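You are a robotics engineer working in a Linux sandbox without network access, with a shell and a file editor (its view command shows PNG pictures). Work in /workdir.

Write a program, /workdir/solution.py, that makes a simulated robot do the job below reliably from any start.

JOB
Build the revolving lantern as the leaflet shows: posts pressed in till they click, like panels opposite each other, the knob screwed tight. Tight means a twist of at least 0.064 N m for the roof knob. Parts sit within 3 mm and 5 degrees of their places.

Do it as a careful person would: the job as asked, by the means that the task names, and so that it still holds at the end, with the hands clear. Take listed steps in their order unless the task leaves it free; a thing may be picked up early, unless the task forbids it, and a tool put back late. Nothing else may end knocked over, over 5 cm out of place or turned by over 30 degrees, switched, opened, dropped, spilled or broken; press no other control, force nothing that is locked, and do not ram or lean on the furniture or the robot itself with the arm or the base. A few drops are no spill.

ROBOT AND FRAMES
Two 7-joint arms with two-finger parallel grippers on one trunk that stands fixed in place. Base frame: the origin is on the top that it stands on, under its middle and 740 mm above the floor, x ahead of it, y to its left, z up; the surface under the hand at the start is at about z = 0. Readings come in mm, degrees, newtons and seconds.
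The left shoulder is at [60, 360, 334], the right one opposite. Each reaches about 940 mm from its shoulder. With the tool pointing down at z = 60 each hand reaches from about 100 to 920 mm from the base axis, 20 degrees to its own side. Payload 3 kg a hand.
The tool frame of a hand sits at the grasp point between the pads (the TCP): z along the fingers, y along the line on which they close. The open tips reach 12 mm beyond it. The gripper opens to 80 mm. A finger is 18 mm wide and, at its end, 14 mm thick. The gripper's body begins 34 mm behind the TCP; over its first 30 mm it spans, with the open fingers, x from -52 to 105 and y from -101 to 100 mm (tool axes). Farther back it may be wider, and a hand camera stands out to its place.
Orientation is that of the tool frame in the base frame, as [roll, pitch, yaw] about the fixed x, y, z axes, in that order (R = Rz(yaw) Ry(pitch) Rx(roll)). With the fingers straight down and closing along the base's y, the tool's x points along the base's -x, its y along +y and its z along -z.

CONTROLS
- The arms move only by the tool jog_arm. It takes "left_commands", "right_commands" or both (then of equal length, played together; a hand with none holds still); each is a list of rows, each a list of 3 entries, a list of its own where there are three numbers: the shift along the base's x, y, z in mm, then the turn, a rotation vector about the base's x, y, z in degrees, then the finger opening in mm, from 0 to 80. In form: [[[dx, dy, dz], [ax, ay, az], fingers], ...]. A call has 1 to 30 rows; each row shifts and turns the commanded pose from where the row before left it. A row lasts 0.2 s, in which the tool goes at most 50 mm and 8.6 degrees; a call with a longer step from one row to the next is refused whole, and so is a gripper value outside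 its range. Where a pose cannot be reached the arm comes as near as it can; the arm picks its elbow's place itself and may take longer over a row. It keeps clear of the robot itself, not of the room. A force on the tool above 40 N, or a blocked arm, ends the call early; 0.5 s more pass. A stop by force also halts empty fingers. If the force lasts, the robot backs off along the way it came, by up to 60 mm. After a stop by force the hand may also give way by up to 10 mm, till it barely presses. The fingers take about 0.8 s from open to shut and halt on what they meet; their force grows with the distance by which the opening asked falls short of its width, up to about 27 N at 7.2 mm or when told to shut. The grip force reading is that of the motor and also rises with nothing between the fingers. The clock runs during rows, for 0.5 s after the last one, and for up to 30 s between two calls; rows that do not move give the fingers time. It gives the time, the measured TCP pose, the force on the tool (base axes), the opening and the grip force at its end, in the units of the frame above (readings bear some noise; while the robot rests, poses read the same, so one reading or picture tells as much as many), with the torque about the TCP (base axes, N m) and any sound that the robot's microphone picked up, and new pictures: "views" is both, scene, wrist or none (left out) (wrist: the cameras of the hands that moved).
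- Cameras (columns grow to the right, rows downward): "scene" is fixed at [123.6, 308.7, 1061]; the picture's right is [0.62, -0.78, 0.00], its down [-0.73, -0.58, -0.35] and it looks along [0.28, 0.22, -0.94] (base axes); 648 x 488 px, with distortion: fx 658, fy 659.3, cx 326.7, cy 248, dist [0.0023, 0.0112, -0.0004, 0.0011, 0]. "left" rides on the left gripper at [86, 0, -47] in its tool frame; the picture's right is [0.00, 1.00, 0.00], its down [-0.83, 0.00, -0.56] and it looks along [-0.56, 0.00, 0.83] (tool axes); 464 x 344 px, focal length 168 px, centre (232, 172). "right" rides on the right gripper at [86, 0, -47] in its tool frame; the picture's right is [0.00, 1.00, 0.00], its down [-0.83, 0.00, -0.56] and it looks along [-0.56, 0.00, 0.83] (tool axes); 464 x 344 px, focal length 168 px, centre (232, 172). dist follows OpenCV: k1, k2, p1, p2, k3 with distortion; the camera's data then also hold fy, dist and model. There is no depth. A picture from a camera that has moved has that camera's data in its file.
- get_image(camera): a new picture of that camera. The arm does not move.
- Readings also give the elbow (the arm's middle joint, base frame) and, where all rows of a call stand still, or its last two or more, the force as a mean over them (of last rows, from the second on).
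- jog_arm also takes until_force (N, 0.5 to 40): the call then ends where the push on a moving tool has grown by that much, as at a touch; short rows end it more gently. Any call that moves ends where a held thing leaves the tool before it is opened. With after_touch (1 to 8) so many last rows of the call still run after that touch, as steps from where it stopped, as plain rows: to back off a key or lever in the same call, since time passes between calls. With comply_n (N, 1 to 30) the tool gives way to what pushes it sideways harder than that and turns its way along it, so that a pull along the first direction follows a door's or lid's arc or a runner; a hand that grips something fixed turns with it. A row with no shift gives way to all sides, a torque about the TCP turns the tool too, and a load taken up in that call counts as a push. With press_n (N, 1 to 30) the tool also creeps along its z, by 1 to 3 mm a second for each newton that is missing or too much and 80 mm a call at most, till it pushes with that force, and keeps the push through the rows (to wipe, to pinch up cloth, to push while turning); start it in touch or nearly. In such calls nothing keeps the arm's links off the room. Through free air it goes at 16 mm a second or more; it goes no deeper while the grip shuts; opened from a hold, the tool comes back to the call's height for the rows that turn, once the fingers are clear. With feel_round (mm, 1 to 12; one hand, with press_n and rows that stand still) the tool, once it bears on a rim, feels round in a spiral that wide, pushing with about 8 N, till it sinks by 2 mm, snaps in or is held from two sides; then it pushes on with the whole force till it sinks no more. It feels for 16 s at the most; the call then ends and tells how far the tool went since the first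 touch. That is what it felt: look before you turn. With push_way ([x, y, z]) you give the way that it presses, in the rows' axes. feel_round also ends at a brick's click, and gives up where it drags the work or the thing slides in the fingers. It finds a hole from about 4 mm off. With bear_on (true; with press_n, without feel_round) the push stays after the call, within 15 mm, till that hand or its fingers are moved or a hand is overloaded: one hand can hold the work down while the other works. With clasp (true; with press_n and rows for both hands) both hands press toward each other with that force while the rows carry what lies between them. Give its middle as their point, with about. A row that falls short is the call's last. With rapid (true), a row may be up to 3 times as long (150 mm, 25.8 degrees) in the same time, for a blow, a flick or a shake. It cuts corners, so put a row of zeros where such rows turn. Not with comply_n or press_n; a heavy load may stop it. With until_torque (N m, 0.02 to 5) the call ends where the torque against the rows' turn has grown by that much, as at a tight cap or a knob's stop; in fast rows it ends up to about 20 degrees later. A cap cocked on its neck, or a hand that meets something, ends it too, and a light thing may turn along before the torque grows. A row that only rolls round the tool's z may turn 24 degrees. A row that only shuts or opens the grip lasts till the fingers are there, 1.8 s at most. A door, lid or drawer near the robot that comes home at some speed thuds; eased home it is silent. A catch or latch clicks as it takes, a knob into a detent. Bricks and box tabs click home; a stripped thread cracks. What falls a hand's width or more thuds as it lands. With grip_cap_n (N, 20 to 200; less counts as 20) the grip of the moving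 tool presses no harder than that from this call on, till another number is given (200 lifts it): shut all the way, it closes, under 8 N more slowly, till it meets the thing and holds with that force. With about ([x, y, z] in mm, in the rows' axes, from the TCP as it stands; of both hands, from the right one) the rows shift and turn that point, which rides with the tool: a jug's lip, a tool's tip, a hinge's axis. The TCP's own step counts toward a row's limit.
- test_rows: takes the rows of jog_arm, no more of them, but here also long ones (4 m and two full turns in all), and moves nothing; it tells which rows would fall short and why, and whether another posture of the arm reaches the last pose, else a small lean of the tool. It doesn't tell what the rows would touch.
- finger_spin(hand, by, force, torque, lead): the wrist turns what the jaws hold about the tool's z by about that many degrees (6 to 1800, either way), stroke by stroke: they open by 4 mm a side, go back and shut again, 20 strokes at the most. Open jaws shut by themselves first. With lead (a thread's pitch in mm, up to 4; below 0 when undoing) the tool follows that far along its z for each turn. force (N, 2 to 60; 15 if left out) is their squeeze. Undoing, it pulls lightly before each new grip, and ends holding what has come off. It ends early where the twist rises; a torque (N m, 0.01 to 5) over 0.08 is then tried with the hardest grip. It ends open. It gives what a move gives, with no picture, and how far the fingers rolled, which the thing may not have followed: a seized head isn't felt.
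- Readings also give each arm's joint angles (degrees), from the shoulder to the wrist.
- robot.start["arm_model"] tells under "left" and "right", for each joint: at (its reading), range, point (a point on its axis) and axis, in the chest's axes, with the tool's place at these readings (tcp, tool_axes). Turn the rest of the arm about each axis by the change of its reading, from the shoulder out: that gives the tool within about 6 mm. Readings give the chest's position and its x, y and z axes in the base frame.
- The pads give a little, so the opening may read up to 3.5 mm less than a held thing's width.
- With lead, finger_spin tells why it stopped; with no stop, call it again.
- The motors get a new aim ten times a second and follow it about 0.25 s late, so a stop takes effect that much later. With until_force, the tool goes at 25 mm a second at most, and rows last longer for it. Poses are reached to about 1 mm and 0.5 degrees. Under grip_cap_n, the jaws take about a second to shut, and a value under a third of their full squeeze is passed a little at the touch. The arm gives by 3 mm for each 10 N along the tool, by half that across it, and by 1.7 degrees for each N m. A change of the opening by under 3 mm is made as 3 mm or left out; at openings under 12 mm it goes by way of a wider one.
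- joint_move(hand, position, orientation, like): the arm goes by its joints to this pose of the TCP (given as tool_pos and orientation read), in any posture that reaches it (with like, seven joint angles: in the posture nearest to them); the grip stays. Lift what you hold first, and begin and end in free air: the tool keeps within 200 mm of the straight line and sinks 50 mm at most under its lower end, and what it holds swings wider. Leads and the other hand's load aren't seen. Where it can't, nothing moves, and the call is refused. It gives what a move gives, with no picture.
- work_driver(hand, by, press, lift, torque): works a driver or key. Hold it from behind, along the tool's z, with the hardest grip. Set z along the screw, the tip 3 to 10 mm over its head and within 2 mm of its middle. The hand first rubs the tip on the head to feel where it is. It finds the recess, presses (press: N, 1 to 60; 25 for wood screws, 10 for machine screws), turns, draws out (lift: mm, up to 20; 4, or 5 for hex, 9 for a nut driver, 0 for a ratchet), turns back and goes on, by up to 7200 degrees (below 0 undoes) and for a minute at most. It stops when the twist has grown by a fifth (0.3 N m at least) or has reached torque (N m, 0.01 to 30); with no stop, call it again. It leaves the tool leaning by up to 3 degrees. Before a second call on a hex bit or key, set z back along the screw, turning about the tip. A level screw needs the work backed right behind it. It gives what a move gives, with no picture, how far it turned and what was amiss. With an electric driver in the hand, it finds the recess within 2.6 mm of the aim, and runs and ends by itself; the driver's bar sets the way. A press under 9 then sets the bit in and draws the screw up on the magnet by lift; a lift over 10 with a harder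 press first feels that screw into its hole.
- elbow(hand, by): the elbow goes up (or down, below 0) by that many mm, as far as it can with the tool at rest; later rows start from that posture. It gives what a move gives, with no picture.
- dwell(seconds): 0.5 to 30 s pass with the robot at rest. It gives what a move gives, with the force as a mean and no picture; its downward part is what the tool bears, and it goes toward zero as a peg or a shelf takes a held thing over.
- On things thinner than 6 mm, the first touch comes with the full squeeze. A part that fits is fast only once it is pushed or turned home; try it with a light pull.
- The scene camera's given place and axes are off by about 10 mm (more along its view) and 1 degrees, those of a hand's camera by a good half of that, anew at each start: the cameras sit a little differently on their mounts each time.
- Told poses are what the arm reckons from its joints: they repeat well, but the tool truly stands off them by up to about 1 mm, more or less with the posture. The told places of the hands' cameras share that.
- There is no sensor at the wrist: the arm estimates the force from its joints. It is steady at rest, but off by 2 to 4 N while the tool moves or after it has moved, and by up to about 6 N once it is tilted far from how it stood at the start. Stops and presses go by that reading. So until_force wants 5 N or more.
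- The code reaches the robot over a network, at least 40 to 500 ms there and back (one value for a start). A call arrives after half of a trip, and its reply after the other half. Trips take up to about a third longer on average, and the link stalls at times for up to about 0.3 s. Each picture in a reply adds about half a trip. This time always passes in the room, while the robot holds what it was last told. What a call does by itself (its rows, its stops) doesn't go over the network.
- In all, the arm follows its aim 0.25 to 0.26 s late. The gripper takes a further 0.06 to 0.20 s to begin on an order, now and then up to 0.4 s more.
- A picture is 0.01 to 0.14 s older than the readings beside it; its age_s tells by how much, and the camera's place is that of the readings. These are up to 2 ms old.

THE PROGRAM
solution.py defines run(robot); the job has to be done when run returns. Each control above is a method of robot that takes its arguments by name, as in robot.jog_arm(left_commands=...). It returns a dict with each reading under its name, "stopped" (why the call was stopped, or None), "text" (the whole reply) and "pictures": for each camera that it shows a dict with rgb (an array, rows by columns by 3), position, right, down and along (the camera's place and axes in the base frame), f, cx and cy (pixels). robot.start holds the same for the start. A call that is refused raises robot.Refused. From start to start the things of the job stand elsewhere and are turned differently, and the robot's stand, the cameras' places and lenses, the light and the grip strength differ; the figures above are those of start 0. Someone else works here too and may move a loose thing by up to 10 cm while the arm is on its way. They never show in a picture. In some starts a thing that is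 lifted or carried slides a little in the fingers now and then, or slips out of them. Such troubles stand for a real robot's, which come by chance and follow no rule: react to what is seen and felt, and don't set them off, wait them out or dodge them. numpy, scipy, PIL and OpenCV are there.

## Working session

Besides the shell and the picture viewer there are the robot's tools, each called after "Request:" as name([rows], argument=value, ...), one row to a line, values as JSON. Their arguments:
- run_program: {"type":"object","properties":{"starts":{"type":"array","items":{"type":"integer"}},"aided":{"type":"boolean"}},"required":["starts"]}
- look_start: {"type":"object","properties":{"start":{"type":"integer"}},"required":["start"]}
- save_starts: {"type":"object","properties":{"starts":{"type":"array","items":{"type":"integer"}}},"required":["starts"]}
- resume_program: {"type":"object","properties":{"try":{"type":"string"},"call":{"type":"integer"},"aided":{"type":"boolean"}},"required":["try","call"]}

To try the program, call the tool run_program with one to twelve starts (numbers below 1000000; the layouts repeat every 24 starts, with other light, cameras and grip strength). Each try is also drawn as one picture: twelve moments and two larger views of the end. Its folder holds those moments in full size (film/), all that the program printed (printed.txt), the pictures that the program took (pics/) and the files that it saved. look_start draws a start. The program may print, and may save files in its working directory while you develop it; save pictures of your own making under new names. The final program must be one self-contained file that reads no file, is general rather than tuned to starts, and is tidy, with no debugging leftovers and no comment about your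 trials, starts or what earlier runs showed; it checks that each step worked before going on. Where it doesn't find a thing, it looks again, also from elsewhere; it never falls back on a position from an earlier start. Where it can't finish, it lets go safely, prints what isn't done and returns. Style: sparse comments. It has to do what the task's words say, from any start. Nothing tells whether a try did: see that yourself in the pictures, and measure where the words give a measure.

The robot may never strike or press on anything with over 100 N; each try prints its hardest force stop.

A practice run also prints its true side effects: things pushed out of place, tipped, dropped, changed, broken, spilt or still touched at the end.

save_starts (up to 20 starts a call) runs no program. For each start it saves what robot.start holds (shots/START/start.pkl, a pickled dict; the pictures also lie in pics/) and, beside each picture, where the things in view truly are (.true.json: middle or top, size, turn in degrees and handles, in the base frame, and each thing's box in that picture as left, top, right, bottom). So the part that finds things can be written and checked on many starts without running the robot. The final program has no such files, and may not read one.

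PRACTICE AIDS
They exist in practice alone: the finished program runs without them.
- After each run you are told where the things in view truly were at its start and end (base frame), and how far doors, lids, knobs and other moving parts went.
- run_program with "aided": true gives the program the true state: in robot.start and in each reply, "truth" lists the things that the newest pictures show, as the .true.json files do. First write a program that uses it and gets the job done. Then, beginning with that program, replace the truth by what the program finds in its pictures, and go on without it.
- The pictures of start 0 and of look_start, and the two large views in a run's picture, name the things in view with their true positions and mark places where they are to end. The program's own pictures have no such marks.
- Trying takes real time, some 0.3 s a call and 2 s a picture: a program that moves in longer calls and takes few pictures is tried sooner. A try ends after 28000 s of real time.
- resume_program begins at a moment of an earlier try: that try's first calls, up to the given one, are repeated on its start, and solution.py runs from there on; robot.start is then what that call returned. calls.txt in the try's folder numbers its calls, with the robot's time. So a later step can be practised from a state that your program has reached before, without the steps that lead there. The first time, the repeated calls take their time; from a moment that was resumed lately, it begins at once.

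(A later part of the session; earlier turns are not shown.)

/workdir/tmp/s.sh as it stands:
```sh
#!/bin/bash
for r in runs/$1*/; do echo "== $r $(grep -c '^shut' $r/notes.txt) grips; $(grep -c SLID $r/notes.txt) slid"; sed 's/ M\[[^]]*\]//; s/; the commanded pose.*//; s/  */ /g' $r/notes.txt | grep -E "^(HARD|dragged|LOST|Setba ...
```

Request:
run_program(starts=[84,86,87,91,94,96,99,103,104,85,88,89], aided=true)

```text
start 84: the program ran to its end; ended at 1344 s after 734 calls; force stops 0; side effects: none; picture: runs/066_start84/film.png
truly, at the start (base frame, mm): lantern base middle [250.0, 197.0, 11.0], turned 64.0 degrees; red lantern panel middle [440.0, 653.0, 59.0], turned -91.0 degrees; yellow lantern panel middle [520.0, 651.0, 59.0], turned -91.0 degrees; red lantern panel middle [480.0, 652.0, 59.0], turned -91.0 degrees; yellow lantern panel middle [560.0, 651.0, 59.0], turned -91.0 degrees; round lamp middle [226.0, 638.0, 12.0], turned 11.0 degrees; brass spindle middle [251.0, 565.0, 56.0], turned -91.0 degrees; picture drum middle [441.0, 248.0, 29.0], turned 118.0 degrees; top frame middle [254.0, 424.0, 6.0], turned 27.0 degrees; lantern roof middle [445.0, 411.0, 36.0], turned -87.0 degrees; grooved post middle [431.0, 561.0, 75.0], turned -91.0 degrees; grooved post middle [386.0, 562.0, 75.0], turned -91.0 degrees; grooved post middle [341.0, 563.0, 75.0], turned -91.0 degrees; grooved post middle [296.0, 564.0, 75.0], turned -91.0 degrees; roof knob middle [111.0, 644.0, 13.0], turned 170.0 degrees; feed guide middle [421.0, -45.0, 46.0], turned -90.0 degrees
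truly, at the end (base frame, mm): lantern base middle [407.0, 179.0, 11.0], turned 65.0 degrees; yellow lantern panel middle [359.0, 203.0, 76.0], turned -115.0 degrees; top frame middle [407.0, 179.0, 138.0], turned -26.0 degrees; lantern roof middle [407.0, 179.0, 172.0], turned 155.0 degrees; grooved post middle [382.0, 251.0, 78.0], turned 154.0 degrees; grooved post middle [335.0, 154.0, 78.0], turned -115.0 degrees; roof knob middle [407.0, 179.0, 215.0], turned 63.0 degrees

start 86: the program did not end by itself; ended at 1187 s after 668 calls; force stops 0; side effects: none; picture: runs/066_start86/film.png
truly, at the start (base frame, mm): lantern base middle [216.0, 210.0, 11.0], turned -136.0 degrees; red lantern panel middle [415.0, 691.0, 59.0], turned -102.0 degrees; yellow lantern panel middle [493.0, 673.0, 59.0], turned -102.0 degrees; red lantern panel middle [454.0, 682.0, 59.0], turned -102.0 degrees; yellow lantern panel middle [532.0, 665.0, 59.0], turned -102.0 degrees; round lamp middle [156.0, 655.0, 12.0], turned 98.0 degrees; brass spindle middle [171.0, 573.0, 56.0], turned -89.0 degrees; picture drum middle [429.0, 146.0, 29.0], turned -67.0 degrees; top frame middle [268.0, 440.0, 6.0], turned 169.0 degrees; lantern roof middle [440.0, 380.0, 36.0], turned -178.0 degrees; grooved post middle [351.0, 576.0, 75.0], turned -89.0 degrees; grooved post middle [306.0, 575.0, 75.0], turned -89.0 degrees; grooved post middle [261.0, 574.0, 75.0], turned -89.0 degrees; grooved post middle [216.0, 574.0, 75.0], turned -89.0 degrees; roof knob middle [490.0, 513.0, 13.0], turned -102.0 degrees; feed guide middle [421.0, -45.0, 46.0], turned -90.0 degrees
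truly, at the end (base frame, mm): lantern base middle [419.0, 205.0, 11.0], turned -136.0 degrees; red lantern panel middle [458.0, 243.0, 76.0], turned -46.0 degrees; yellow lantern panel middle [381.0, 244.0, 76.0], turned -136.0 degrees; red lantern panel middle [379.0, 168.0, 76.0], turned -46.0 degrees; yellow lantern panel middle [457.0, 167.0, 76.0], turned -136.0 degrees; picture drum middle [420.0, 206.0, 87.0], turned 124.0 degrees; top frame middle [419.0, 205.0, 138.0], turned 134.0 degrees; lantern roof middle [378.0, 425.0, 36.0], turned 179.0 degrees; grooved post middle [420.0, 281.0, 78.0], turned -46.0 degrees; grooved post middle [495.0, 204.0, 78.0], turned 134.0 degrees; grooved post middle [342.0, 207.0, 78.0], turned 134.0 degrees; grooved post middle [417.0, 129.0, 78.0], turned 134.0 degrees; roof knob middle [490.0, 513.0, 13.0], turned -102.0 degrees; lantern leaflet middle [641.0, 323.0, 133.0], turned -91.0 degrees; post holder middle [261.0, 574.0, 10.0], turned 91.0 degrees; panel holder middle [467.0, 680.0, 11.0], turned -102.0 degrees

start 87: the program ran to its end; ended at 1310 s after 698 calls; force stops 0; side effects: none; picture: runs/066_start87/film.png
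truly, at the start (base frame, mm): lantern base middle [261.0, 185.0, 11.0], turned -43.0 degrees; red lantern panel middle [352.0, 675.0, 59.0], turned -90.0 degrees; yellow lantern panel middle [432.0, 675.0, 59.0], turned -90.0 degrees; red lantern panel middle [392.0, 675.0, 59.0], turned -90.0 degrees; yellow lantern panel middle [472.0, 675.0, 59.0], turned -90.0 degrees; round lamp middle [549.0, 682.0, 12.0], turned 122.0 degrees; brass spindle middle [213.0, 554.0, 56.0], turned -87.0 degrees; picture drum middle [417.0, 193.0, 29.0], turned 48.0 degrees; top frame middle [244.0, 396.0, 6.0], turned 12.0 degrees; lantern roof middle [420.0, 395.0, 36.0], turned 81.0 degrees; grooved post middle [392.0, 562.0, 75.0], turned -87.0 degrees; grooved post middle [347.0, 560.0, 75.0], turned -87.0 degrees; grooved post middle [302.0, 558.0, 75.0], turned -87.0 degrees; grooved post middle [258.0, 556.0, 75.0], turned -87.0 degrees; roof knob middle [184.0, 617.0, 13.0], turned 11.0 degrees; feed guide middle [421.0, -45.0, 46.0], turned -90.0 degrees
truly, at the end (base frame, mm): lantern base middle [410.0, 218.0, 11.0], turned -44.0 degrees; yellow lantern panel middle [371.0, 255.0, 76.0], turned -134.0 degrees; red lantern panel middle [446.0, 256.0, 76.0], turned -44.0 degrees; top frame middle [410.0, 218.0, 138.0], turned -135.0 degrees; lantern roof middle [410.0, 217.0, 172.0], turned 47.0 degrees; grooved post middle [333.0, 216.0, 78.0], turned -134.0 degrees; grooved post middle [486.0, 220.0, 78.0], turned -133.0 degrees; grooved post middle [408.0, 294.0, 78.0], turned -44.0 degrees; roof knob middle [410.0, 217.0, 215.0], turned -40.0 degrees

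start 91: the program ran to its end; ended at 1286 s after 714 calls; force stops 0; side effects: none; picture: runs/066_start91/film.png
truly, at the start (base frame, mm): lantern base middle [232.0, 201.0, 11.0], turned 107.0 degrees; red lantern panel middle [244.0, 703.0, 59.0], turned -94.0 degrees; yellow lantern panel middle [324.0, 698.0, 59.0], turned -94.0 degrees; red lantern panel middle [284.0, 701.0, 59.0], turned -94.0 degrees; yellow lantern panel middle [364.0, 695.0, 59.0], turned -94.0 degrees; round lamp middle [113.0, 571.0, 12.0], turned -23.0 degrees; brass spindle middle [273.0, 585.0, 56.0], turned -91.0 degrees; picture drum middle [442.0, 223.0, 29.0], turned 71.0 degrees; top frame middle [284.0, 383.0, 6.0], turned -89.0 degrees; lantern roof middle [442.0, 463.0, 36.0], turned 174.0 degrees; grooved post middle [453.0, 582.0, 75.0], turned -91.0 degrees; grooved post middle [408.0, 582.0, 75.0], turned -91.0 degrees; grooved post middle [363.0, 583.0, 75.0], turned -91.0 degrees; grooved post middle [318.0, 584.0, 75.0], turned -91.0 degrees; roof knob middle [136.0, 509.0, 13.0], turned -164.0 degrees; lantern leaflet middle [636.0, 341.0, 133.0], turned -90.0 degrees
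truly, at the end (base frame, mm): lantern base middle [408.0, 180.0, 11.0], turned 107.0 degrees; red lantern panel middle [393.0, 231.0, 76.0], turned 17.0 degrees; top frame middle [408.0, 179.0, 138.0], turned -74.0 degrees; lantern roof middle [408.0, 179.0, 172.0], turned 107.0 degrees; grooved post middle [372.0, 113.0, 78.0], turned 107.0 degrees; grooved post middle [341.0, 216.0, 78.0], turned -73.0 degrees; grooved post middle [444.0, 247.0, 78.0], turned -163.0 degrees; roof knob middle [408.0, 179.0, 215.0], turned 102.0 degrees

start 94: the program ran to its end; ended at 1746 s after 737 calls; force stops 0; side effects: none; picture: runs/066_start94/film.png
truly, at the start (base frame, mm): lantern base middle [199.0, -163.0, 11.0], turned -6.0 degrees; red lantern panel middle [445.0, 248.0, 59.0], turned -77.0 degrees; yellow lantern panel middle [523.0, 266.0, 59.0], turned -77.0 degrees; red lantern panel middle [484.0, 257.0, 59.0], turned -77.0 degrees; yellow lantern panel middle [562.0, 274.0, 59.0], turned -77.0 degrees; round lamp middle [294.0, 300.0, 12.0], turned -159.0 degrees; brass spindle middle [162.0, 234.0, 56.0], turned -93.0 degrees; picture drum middle [481.0, -171.0, 29.0], turned 165.0 degrees; top frame middle [179.0, 65.0, 6.0], turned -37.0 degrees; lantern roof middle [430.0, 28.0, 36.0], turned -91.0 degrees; grooved post middle [342.0, 225.0, 75.0], turned -93.0 degrees; grooved post middle [297.0, 228.0, 75.0], turned -93.0 degrees; grooved post middle [252.0, 230.0, 75.0], turned -93.0 degrees; grooved post middle [207.0, 232.0, 75.0], turned -93.0 degrees; roof knob middle [226.0, 323.0, 13.0], turned -6.0 degrees; lantern leaflet middle [644.0, -36.0, 133.0], turned -93.0 degrees
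truly, at the end (base frame, mm): lantern base middle [241.0, -131.0, 11.0], turned -6.0 degrees; yellow lantern panel middle [247.0, -78.0, 76.0], turned 174.0 degrees; top frame middle [241.0, -131.0, 138.0], turned -7.0 degrees; lantern roof middle [241.0, -131.0, 172.0], turned 84.0 degrees; grooved post middle [301.0, -83.0, 78.0], turned 173.0 degrees; grooved post middle [194.0, -72.0, 78.0], turned -96.0 degrees; roof knob middle [241.0, -131.0, 215.0], turned 165.0 degrees

start 96: the program ran to its end; ended at 1298 s after 676 calls; force stops 0; side effects: none; picture: runs/066_start96/film.png
truly, at the start (base frame, mm): lantern base middle [344.0, 285.0, 11.0], turned -150.0 degrees; red lantern panel middle [450.0, 713.0, 59.0], turned -71.0 degrees; yellow lantern panel middle [526.0, 739.0, 59.0], turned -71.0 degrees; red lantern panel middle [488.0, 726.0, 59.0], turned -71.0 degrees; yellow lantern panel middle [564.0, 752.0, 59.0], turned -71.0 degrees; round lamp middle [315.0, 811.0, 12.0], turned -50.0 degrees; brass spindle middle [162.0, 666.0, 56.0], turned -85.0 degrees; picture drum middle [491.0, 307.0, 29.0], turned 103.0 degrees; top frame middle [219.0, 514.0, 6.0], turned 68.0 degrees; lantern roof middle [443.0, 513.0, 36.0], turned -94.0 degrees; grooved post middle [342.0, 680.0, 75.0], turned -85.0 degrees; grooved post middle [297.0, 677.0, 75.0], turned -85.0 degrees; grooved post middle [252.0, 673.0, 75.0], turned -85.0 degrees; grooved post middle [207.0, 669.0, 75.0], turned -85.0 degrees; roof knob middle [259.0, 748.0, 13.0], turned 168.0 degrees; feed guide middle [421.0, 55.0, 46.0], turned -90.0 degrees
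truly, at the end (base frame, mm): lantern base middle [421.0, 275.0, 11.0], turned -150.0 degrees; yellow lantern panel middle [374.0, 248.0, 76.0], turned -60.0 degrees; red lantern panel middle [393.0, 321.0, 76.0], turned 30.0 degrees; top frame middle [421.0, 275.0, 138.0], turned 29.0 degrees; lantern roof middle [421.0, 275.0, 172.0], turned -61.0 degrees; grooved post middle [401.0, 201.0, 78.0], turned 120.0 degrees; grooved post middle [347.0, 295.0, 78.0], turned -60.0 degrees; grooved post middle [440.0, 349.0, 78.0], turned -150.0 degrees; roof knob middle [421.0, 275.0, 215.0], turned 15.0 degrees

start 99: the program ran to its end; ended at 1250 s after 669 calls; force stops 0; side effects: none; picture: runs/066_start99/film.png
truly, at the start (base frame, mm): lantern base middle [241.0, -12.0, 11.0], turned -99.0 degrees; red lantern panel middle [375.0, 475.0, 59.0], turned -82.0 degrees; yellow lantern panel middle [454.0, 486.0, 59.0], turned -82.0 degrees; red lantern panel middle [415.0, 480.0, 59.0], turned -82.0 degrees; yellow lantern panel middle [494.0, 492.0, 59.0], turned -82.0 degrees; round lamp middle [162.0, 435.0, 12.0], turned -45.0 degrees; brass spindle middle [238.0, 353.0, 56.0], turned -89.0 degrees; picture drum middle [413.0, 24.0, 29.0], turned 158.0 degrees; top frame middle [210.0, 216.0, 6.0], turned 0.0 degrees; lantern roof middle [386.0, 194.0, 36.0], turned 174.0 degrees; grooved post middle [418.0, 357.0, 75.0], turned -89.0 degrees; grooved post middle [373.0, 356.0, 75.0], turned -89.0 degrees; grooved post middle [328.0, 355.0, 75.0], turned -89.0 degrees; grooved post middle [283.0, 354.0, 75.0], turned -89.0 degrees; roof knob middle [319.0, 421.0, 13.0], turned -117.0 degrees; lantern leaflet middle [629.0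, 195.0, 133.0], turned -94.0 degrees
truly, at the end (base frame, mm): lantern base middle [241.0, -12.0, 11.0], turned -98.0 degrees; red lantern panel middle [233.0, -65.0, 76.0], turned 172.0 degrees; yellow lantern panel middle [187.0, -4.0, 76.0], turned -99.0 degrees; red lantern panel middle [249.0, 41.0, 76.0], turned 172.0 degrees; yellow lantern panel middle [295.0, -20.0, 76.0], turned -98.0 degrees; round lamp middle [242.0, -12.0, 26.0], turned -150.0 degrees; brass spindle middle [242.0, -13.0, 72.0], turned -113.0 degrees; picture drum middle [242.0, -12.0, 87.0], turned -120.0 degrees; top frame middle [241.0, -12.0, 138.0], turned -9.0 degrees; lantern roof middle [241.0, -12.0, 172.0], turned 172.0 degrees; grooved post middle [180.0, -57.0, 78.0], turned 82.0 degrees; grooved post middle [302.0, 34.0, 78.0], turned -98.0 degrees; grooved post middle [287.0, -73.0, 78.0], turned -8.0 degrees; grooved post middle [196.0, 49.0, 78.0], turned 172.0 degrees; roof knob middle [241.0, -12.0, 215.0], turned 98.0 degrees

start 103: the program ran to its end; ended at 1844 s after 901 calls; force stops 0; side effects: none; picture: runs/066_start103/film.png
truly, at the start (base frame, mm): lantern base middle [182.0, 47.0, 11.0], turned -151.0 degrees; red lantern panel middle [346.0, 468.0, 59.0], turned -73.0 degrees; yellow lantern panel middle [422.0, 492.0, 59.0], turned -73.0 degrees; red lantern panel middle [384.0, 480.0, 59.0], turned -73.0 degrees; yellow lantern panel middle [461.0, 503.0, 59.0], turned -73.0 degrees; round lamp middle [523.0, 404.0, 12.0], turned 99.0 degrees; brass spindle middle [240.0, 360.0, 56.0], turned -90.0 degrees; picture drum middle [380.0, -59.0, 29.0], turned -116.0 degrees; top frame middle [256.0, 245.0,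 6.0], turned -93.0 degrees; lantern roof middle [423.0, 164.0, 36.0], turned 79.0 degrees; grooved post middle [420.0, 360.0, 75.0], turned -90.0 degrees; grooved post middle [375.0, 360.0, 75.0], turned -90.0 degrees; grooved post middle [330.0, 360.0, 75.0], turned -90.0 degrees; grooved post middle [285.0, 360.0, 75.0], turned -90.0 degrees; roof knob middle [161.0, 427.0, 13.0], turned 155.0 degrees; lantern leaflet middle [631.0, 136.0, 133.0], turned -93.0 degrees
truly, at the end (base frame, mm): lantern base middle [229.0, -23.0, 11.0], turned -151.0 degrees; yellow lantern panel middle [202.0, 24.0, 76.0], turned -151.0 degrees; top frame middle [230.0, -23.0, 138.0], turned 119.0 degrees; lantern roof middle [230.0, -23.0, 172.0], turned 121.0 degrees; grooved post middle [250.0, 50.0, 78.0], turned -151.0 degrees; grooved post middle [155.0, -3.0, 78.0], turned -151.0 degrees; roof knob middle [230.0, -23.0, 215.0], turned 140.0 degrees

start 104: the program ran to its end; ended at 1582 s after 845 calls; force stops 0; side effects: none; picture: runs/066_start104/film.png
truly, at the start (base frame, mm): lantern base middle [292.0, 107.0, 11.0], turned 95.0 degrees; red lantern panel middle [246.0, 593.0, 59.0], turned -93.0 degrees; yellow lantern panel middle [326.0, 588.0, 59.0], turned -93.0 degrees; red lantern panel middle [286.0, 590.0, 59.0], turned -93.0 degrees; yellow lantern panel middle [366.0, 586.0, 59.0], turned -93.0 degrees; round lamp middle [199.0, 473.0, 12.0], turned 167.0 degrees; brass spindle middle [304.0, 482.0, 56.0], turned -94.0 degrees; picture drum middle [454.0, 146.0, 29.0], turned 160.0 degrees; top frame middle [245.0, 339.0, 6.0], turned 5.0 degrees; lantern roof middle [447.0, 341.0, 36.0], turned -89.0 degrees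; grooved post middle [483.0, 468.0, 75.0], turned -94.0 degrees; grooved post middle [439.0, 471.0, 75.0], turned -94.0 degrees; grooved post middle [394.0, 475.0, 75.0], turned -94.0 degrees; grooved post middle [349.0, 478.0, 75.0], turned -94.0 degrees; post holder middle [394.0, 475.0, 10.0], turned 86.0 degrees; lantern leaflet middle [635.0, 261.0, 133.0], turned -88.0 degrees
truly, at the end (base frame, mm): lantern base middle [397.0, 144.0, 11.0], turned 96.0 degrees; red lantern panel middle [402.0, 90.0, 76.0], turned 6.0 degrees; yellow lantern panel middle [343.0, 138.0, 76.0], turned 96.0 degrees; top frame middle [396.0, 143.0, 138.0], turned 5.0 degrees; lantern roof middle [396.0, 143.0, 172.0], turned -173.0 degrees; grooved post middle [456.0, 95.0, 78.0], turned -85.0 degrees; grooved post middle [349.0, 85.0, 78.0], turned 95.0 degrees; grooved post middle [338.0, 192.0, 78.0], turned -174.0 degrees; roof knob middle [396.0, 143.0, 215.0], turned -165.0 degrees

start 85: the program ran to its end; ended at 1434 s after 944 calls; force stops 0; side effects: none; picture: runs/066_start85/film.png
truly, at the start (base frame, mm): lantern base middle [182.0, -108.0, 11.0], turned 111.0 degrees; red lantern panel middle [387.0, 376.0, 59.0], turned -80.0 degrees; yellow lantern panel middle [466.0, 390.0, 59.0], turned -80.0 degrees; red lantern panel middle [426.0, 383.0, 59.0], turned -80.0 degrees; yellow lantern panel middle [505.0, 397.0, 59.0], turned -80.0 degrees; round lamp middle [31.0, 231.0, 12.0], turned 92.0 degrees; brass spindle middle [314.0, 247.0, 56.0], turned -85.0 degrees; picture drum middle [351.0, -106.0, 29.0], turned 103.0 degrees; top frame middle [261.0, 85.0, 6.0], turned -72.0 degrees; lantern roof middle [447.0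, 39.0, 36.0], turned 73.0 degrees; grooved post middle [493.0, 263.0, 75.0], turned -85.0 degrees; grooved post middle [448.0, 259.0, 75.0], turned -85.0 degrees; grooved post middle [404.0, 255.0, 75.0], turned -85.0 degrees; grooved post middle [359.0, 251.0, 75.0], turned -85.0 degrees; roof knob middle [204.0, 417.0, 13.0], turned -137.0 degrees; lantern leaflet middle [649.0, 45.0, 133.0], turned -90.0 degrees
truly, at the end (base frame, mm): lantern base middle [183.0, -108.0, 11.0], turned 111.0 degrees; top frame middle [183.0, -107.0, 138.0], turned -69.0 degrees; lantern roof middle [183.0, -107.0, 172.0], turned 22.0 degrees; grooved post middle [113.0, -76.0, 78.0], turned -160.0 degrees; roof knob middle [183.0, -107.0, 215.0], turned 29.0 degrees

start 88: the program ran to its end; ended at 1297 s after 680 calls; force stops 0; side effects: none; picture: runs/066_start88/film.png
truly, at the start (base frame, mm): lantern base middle [239.0, -10.0, 11.0], turned -177.0 degrees; red lantern panel middle [342.0, 462.0, 59.0], turned -83.0 degrees; yellow lantern panel middle [421.0, 472.0, 59.0], turned -83.0 degrees; red lantern panel middle [382.0, 467.0, 59.0], turned -83.0 degrees; yellow lantern panel middle [461.0, 477.0, 59.0], turned -83.0 degrees; round lamp middle [175.0, 441.0, 12.0], turned 62.0 degrees; brass spindle middle [242.0, 332.0, 56.0], turned -91.0 degrees; picture drum middle [486.0, -84.0, 29.0], turned 133.0 degrees; top frame middle [234.0, 177.0, 6.0], turned -92.0 degrees; lantern roof middle [451.0, 139.0, 36.0], turned 101.0 degrees; grooved post middle [422.0, 330.0, 75.0], turned -91.0 degrees; grooved post middle [377.0, 330.0, 75.0], turned -91.0 degrees; grooved post middle [332.0, 331.0, 75.0], turned -91.0 degrees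; grooved post middle [287.0, 332.0, 75.0], turned -91.0 degrees; roof knob middle [87.0, 198.0, 13.0], turned 106.0 degrees; panel holder middle [399.0, 469.0, 11.0], turned -83.0 degrees
truly, at the end (base frame, mm): lantern base middle [240.0, -11.0, 11.0], turned -176.0 degrees; yellow lantern panel middle [187.0, -15.0, 76.0], turned -86.0 degrees; red lantern panel middle [236.0, 43.0, 76.0], turned -176.0 degrees; top frame middle [240.0, -11.0, 138.0], turned -87.0 degrees; lantern roof middle [240.0, -11.0, 172.0], turned -178.0 degrees; grooved post middle [183.0, 39.0, 78.0], turned -86.0 degrees; grooved post middle [190.0, -68.0, 78.0], turned -86.0 degrees; grooved post middle [290.0, 47.0, 78.0], turned -86.0 degrees; roof knob middle [240.0, -11.0, 215.0], turned -154.0 degrees

start 89: the program ran to its end; ended at 1305 s after 681 calls; force stops 0; side effects: none; picture: runs/066_start89/film.png
truly, at the start (base frame, mm): lantern base middle [226.0, -84.0, 11.0], turned 166.0 degrees; red lantern panel middle [402.0, 401.0, 59.0], turned -92.0 degrees; yellow lantern panel middle [482.0, 398.0, 59.0], turned -92.0 degrees; red lantern panel middle [442.0, 399.0, 59.0], turned -92.0 degrees; yellow lantern panel middle [522.0, 396.0, 59.0], turned -92.0 degrees; round lamp middle [260.0, 371.0, 12.0], turned -59.0 degrees; brass spindle middle [240.0, 260.0, 56.0], turned -90.0 degrees; picture drum middle [409.0, -96.0, 29.0], turned -122.0 degrees; top frame middle [250.0, 121.0, 6.0], turned -123.0 degrees; lantern roof middle [451.0, 79.0, 36.0], turned -89.0 degrees; grooved post middle [420.0, 260.0, 75.0], turned -90.0 degrees; grooved post middle [375.0, 260.0, 75.0], turned -90.0 degrees; grooved post middle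 [330.0, 260.0, 75.0], turned -90.0 degrees; grooved post middle [285.0, 260.0, 75.0], turned -90.0 degrees; roof knob middle [503.0, 221.0, 13.0], turned -81.0 degrees; lantern leaflet middle [650.0, 117.0, 133.0], turned -89.0 degrees
truly, at the end (base frame, mm): lantern base middle [226.0, -84.0, 11.0], turned 166.0 degrees; yellow lantern panel middle [174.0, -71.0, 76.0], turned -104.0 degrees; top frame middle [226.0, -84.0, 138.0], turned -106.0 degrees; lantern roof middle [226.0, -84.0, 172.0], turned 76.0 degrees; grooved post middle [187.0, -18.0, 78.0], turned -105.0 degrees; grooved post middle [160.0, -123.0, 78.0], turned -105.0 degrees; roof knob middle [226.0, -84.0, 215.0], turned -133.0 degrees
```

```bash
cd /workdir && tmp/s.sh 066 150; tail -20 runs/066_start86/printed.txt; tail -5 runs/066_start86/calls.txt | cut -c1-300
```

```text
== runs/066_start103/ 18 grips; 2 slid
dragged [ 46.41 -71.15 0. ] r t229 [208.1 12.8 34.6] F[-0.7 -1.2 -3. ] gap 49.6/36 
found base [229. -24.19 0. ] 0.00
found knob [160.83 427.06 12.78] 92.00
found knob [378.89 142.93 12.76] 91.99
Setback: the knob could not be reached: the knob is not where it was
found knob [321.94 96.6 12.73] 92.01
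found knob [390.58 140.31 12.73] 92.01
found knob [410.64 79.1 18. ] 0.00
knob 0.94 [-0.24 1.28 0.54]
DONE
doubts []
== runs/066_start104/ 19 grips; 2 slid
found drum [508.19 -43.58 29. ] 0.00
dragged [103.66 37.11 0. ] r t258 [392.6 186.2 32. ] F[ 2.7 1.9 -4.1] gap 50.0/28 
found base [396.48 143.31 0. ] 0.00
Setback: the lamp could not be reached: the left hand was stopped over the lamp
found lamp [198.64 472.39 12. ] 0.00
short l t366 [185.7 540.1 119.9] F[-2.3 0.6 1.6] gap 52.2/0 left hand out of reach, approached as far as the arm can: row 1 (row 1: the arm would meet
Setback: the lamp could not be reached: the left hand could not get to [195. 505. 80.]
found lamp [198.55 472.17 12. ] 0.00
LOST post l t611 [445.2 204.5 150.3] F[-0.4 0.7 -0.4] gap 6.7/28 stopped in row 5 (left hand): the force on the tool changed by as much as was asked
Setback: the post is not in the fingers
found post [445.64 202.79 78.7 ] 0.10
found knob [ 64.02 583.53 12.77] 91.99
found knob [200.73 88.97 12.82] 91.99
Setback: the knob could not be reached: the knob is not where it was
found knob [126.41 91.79 12.83] 92.01
found knob [189.49 90.34 18. ] 0.00
knob 0.90 [0.08 0.89 0.15]
DONE
doubts []
== runs/066_start84/ 18 grips; 2 slid
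found drum [555.62 64.21 29. ] 0.00
dragged [157.99 -17.23 0. ] r t250 [426.3 219.1 32.6] F[ 0.7 -1.3 -3.7] gap 49.7/42 
found base [407.73 180.29 0. ] 0.00
found knob [111.19 644.22 12.88] 92.00
found knob [293.55 682.06 18. ] 0.00
knob 0.82 [-1.19 0.74 1. ]
DONE
doubts []
== runs/066_start85/ 16 grips; 1 slid
Setback: the lamp could not be reached: the right hand was stopped over the lamp
found lamp [ 30.3 231.91 12. ] 0.00
found knob [204.74 417.26 12.8 ] 91.99
LOST knob l t1052 [335.9 112. 190.3] F[-1.1 0. 0.2] gap 0.0/23 heard: thud | stopped in row 13 (left hand): the held thing left the tool
Setback: the knob is not in the fingers
found knob [302.66 171.38 12.77] 92.00
found knob [395.92 -45.97 18. ] 0.00
knob 0.91 [0.03 0.33 0.07]
DONE
doubts []
== runs/066_start86/ 18 grips; 1 slid
LOST drum r t200 [508.3 39.4 208.8] F[ 1.9 -1. 0.2] gap 50.0/0 heard: thud | stopped in row 26 (right hand): the held thing left the tool
Setback: the drum is not in the fingers
found drum [461.13 160.08 30.41] 177.89
found drum [427.62 173.94 27.98] 90.01
found drum [429.94 170.41 29. ] 0.00
found drum [507.79 39.67 29. ] 0.00
dragged [204.53 -5.79 0. ] r t415 [387.7 175.4 35.8] F[ 0.9 -0.3 -2.9] gap 49.5/38 
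found base [418.39 204.97 0. ] 0.00
short l t713 [216.3 573.2 184.6] F[ 0.4 -1. 1.4] gap 36.0/0 left hand out of reach, approached as far as the arm can: row 1 (row 1: the arm would meet
Setback: the post could not be reached: the left hand could not get to [216. 574. 169.]
found post [216.11 573.73 74.83] 0.16
Setback: the roof could not be reached: the roof is not where it was
== runs/066_start87/ 17 grips; 2 slid
found drum [508.46 20.32 29. ] 0.00
dragged [146.94 31.1 0. ] r t260 [379. 186.1 32.9] F[-1.5 0.1 -1.9] gap 49.8/24 
found base [409.42 217.66 0. ] 0.00
found knob [183.38 617.48 12.82] 91.99
found knob [589.96 634.62 18. ] 0.00
knob 0.84 [-0.17 0.14 0.07]
DONE
doubts []
== runs/066_start88/ 17 grips; 0 slid
found knob [ 86.62 198.32 12.86] 91.99
found knob [406.74 171.63 12.75] 92.01
found knob [434.81 106.19 18. ] 0.00
knob 0.93 [-0.25 -0.37 0.02]
DONE
doubts []
== runs/066_start89/ 16 grips; 2 slid
found knob [503.37 221.24 12.82] 91.99
found knob [370.93 102.19 12.75] 92.01
found knob [375.34 92.28 18. ] 0.00
knob 0.90 [-0.03 0.34 0.2 ]
DONE
doubts []
== runs/066_start91/ 18 grips; 0 slid
found drum [535.54 51.88 29. ] 0.00
dragged [176.76 -20.69 0. ] r t265 [449. 192.2 32.7] F[ 0.5 -1. -2.8] gap 49.5/43 
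found base [407.65 179.67 0. ] 0.00
found knob [135.9 508.76 12.82] 92.00
found knob [503.99 678.8 12.74] 92.01
found knob [565.64 673.04 18. ] 0.00
knob 0.93 [-1.3 0.78 1.03]
DONE
doubts []
== runs/066_start94/ 17 grips; 1 slid
dragged [41.52 31.1 0. ] l t263 [ 197.7 -127.6 33.5] F[-3. -0.2 -4. ] gap 49.4/38 
found base [ 240.64 -131.63 0. ] 0.00
LOST panel l t1058 [522.3 262.7 136.6] F[-0.7 1.3 -1.6] gap 0.0/30 stopped in row 6 (left hand): the held thing left the tool
Setback: the panel is not in the fingers
found panel [521.73 263.08 5.46] 4.99
found knob [225.85 323.11 12.77] 92.00
found knob [369.77 60.77 18. ] 0.00
knob 0.90 [ 0.07 0.04 -0.04]
DONE
doubts []
== runs/066_start96/ 17 grips; 2 slid
found drum [141.27 759.31 29. ] 0.00
dragged [75.96 -8.99 0. ] r t306 [398.8 312.5 33.4] F[-1.4 -1.1 -2.9] gap 49.7/42 
found base [420.24 275.59 0. ] 0.00
MISS post 11.10
found knob [259.93 747.6 12.82] 92.00
found knob [420.15 524.26 18. ] 0.00
knob 0.86 [ 0.56 -0.46 -0.38]
DONE
doubts []
== runs/066_start99/ 15 grips; 0 slid
found knob [319.27 421.06 12.81] 92.00
found knob [399.89 175.24 18. ] 0.00
knob 0.88 [ 0.38 -0.25 0.71]
DONE
doubts []
664 1181.1 s jog_arm
665 1181.3 s test_rows
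666 1181.5 s test_rows
667 1185.5 s jog_arm
668 1186.8 s jog_arm
```

```bash
cd /workdir && ls runs/066_start86/ | head -20; tail -25 runs/066_start86/notes.txt | cut -c1-260; echo; cat runs/066_start86/printed.txt | tail -30
```

```text
calls.txt
film
film.png
notes.txt
pics
printed.txt
solution.py
truth.pkl
#148 lantern [ 0.38  0.05  0.48 -0.02  0.01  0.03] 0.80
off [-0.05  0.34 -0.18] [0.21 0.2  0.23]
#149 held frame 0.93 1.84 1.87
    err frame [-0.2 -0.2  0.3] tilt 1 0.4
#150 lantern [-0.    0.12  0.58 -0.04  0.01 -0.02] 0.78
off [-0.05 -0.51  0.19] [-0.25 -0.26 -0.25]
in 132.59 r t1128 [381.  166.7 147.9] F[0.8 0.1 0.6] M[0.24, 0.24, 0.0] gap 27.2/39 stopped in row 8 (right hand): the force on the tool changed by as much as was asked; the commanded pose now lies on the row's line, as far along as the tool got
    truth lantern base [419.0, 205.0, 11.0] -136.00 0 [0.0, 22.0]
    truth picture drum [420.0, 206.0, 87.0] 124.00 0 [58.0, 116.0]
    truth top frame [419.0, 205.0, 138.0] 134.00 0 [132.0, 143.0]
#151 lantern [-0.13  0.04  0.43  0.02  0.05 -0.09] 0.84
#152 refit frame [ 0.27 -0.1   0.01  0.    0.01 -0.07] 0.88
seat frame 0.88 [ 0.13 -0.26  0.01] [ 0.01  0.01 -0.07]
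#153 leaning drum [-0.05  0.58  1.17 -0.39  0.7  -0.  ] 0.87
    truth lantern base [419.0, 205.0, 11.0] -136.00 0 [0.0, 22.0]
    truth picture drum [420.0, 206.0, 87.0] 124.00 0 [58.0, 116.0]
posture right 61.00 [ 24.  23.  35. 113.  -5.  46. -74.] [ 57.  19.   0. 113.  13.  47. -86.]
posture right 30.00 [-58.   9. -45. 103.   4. 100.  -4.] [-100.    7.    0.  103.   -0.  100.    0.]
UNWOUND right 1.66 [-98.  -8.  -2. 118.  -0.  79.   0.] r t1148 [ -23.6 -832.6  380. ] F[-0.6  0.8  0.2] M[0.01, -0.07, -0.03] gap 41.2/0 
posture left 3.06 [-146.   -7.   -4.  118.   -1.   79.    1.] [-150.   -7.    0.  118.   -0.   79.    0.]
== left 0.46 tilt 0 yaw 92 [0. 0.] 
#154 refit roof [ 0.07  0.3   0.07 -0.01  0.01 -0.1 ] 0.93
#155 refit roof [-0.01  0.03  0.03 -0.01  0.01 -0.02] 0.17
Setback: the roof could not be reached: the roof is not where it was
posture left 56.82 [ -28.  -23.   26.  156.   14.   47. -102.] [ -3. -21.   0. 156.  -0.  45. -91.]
```

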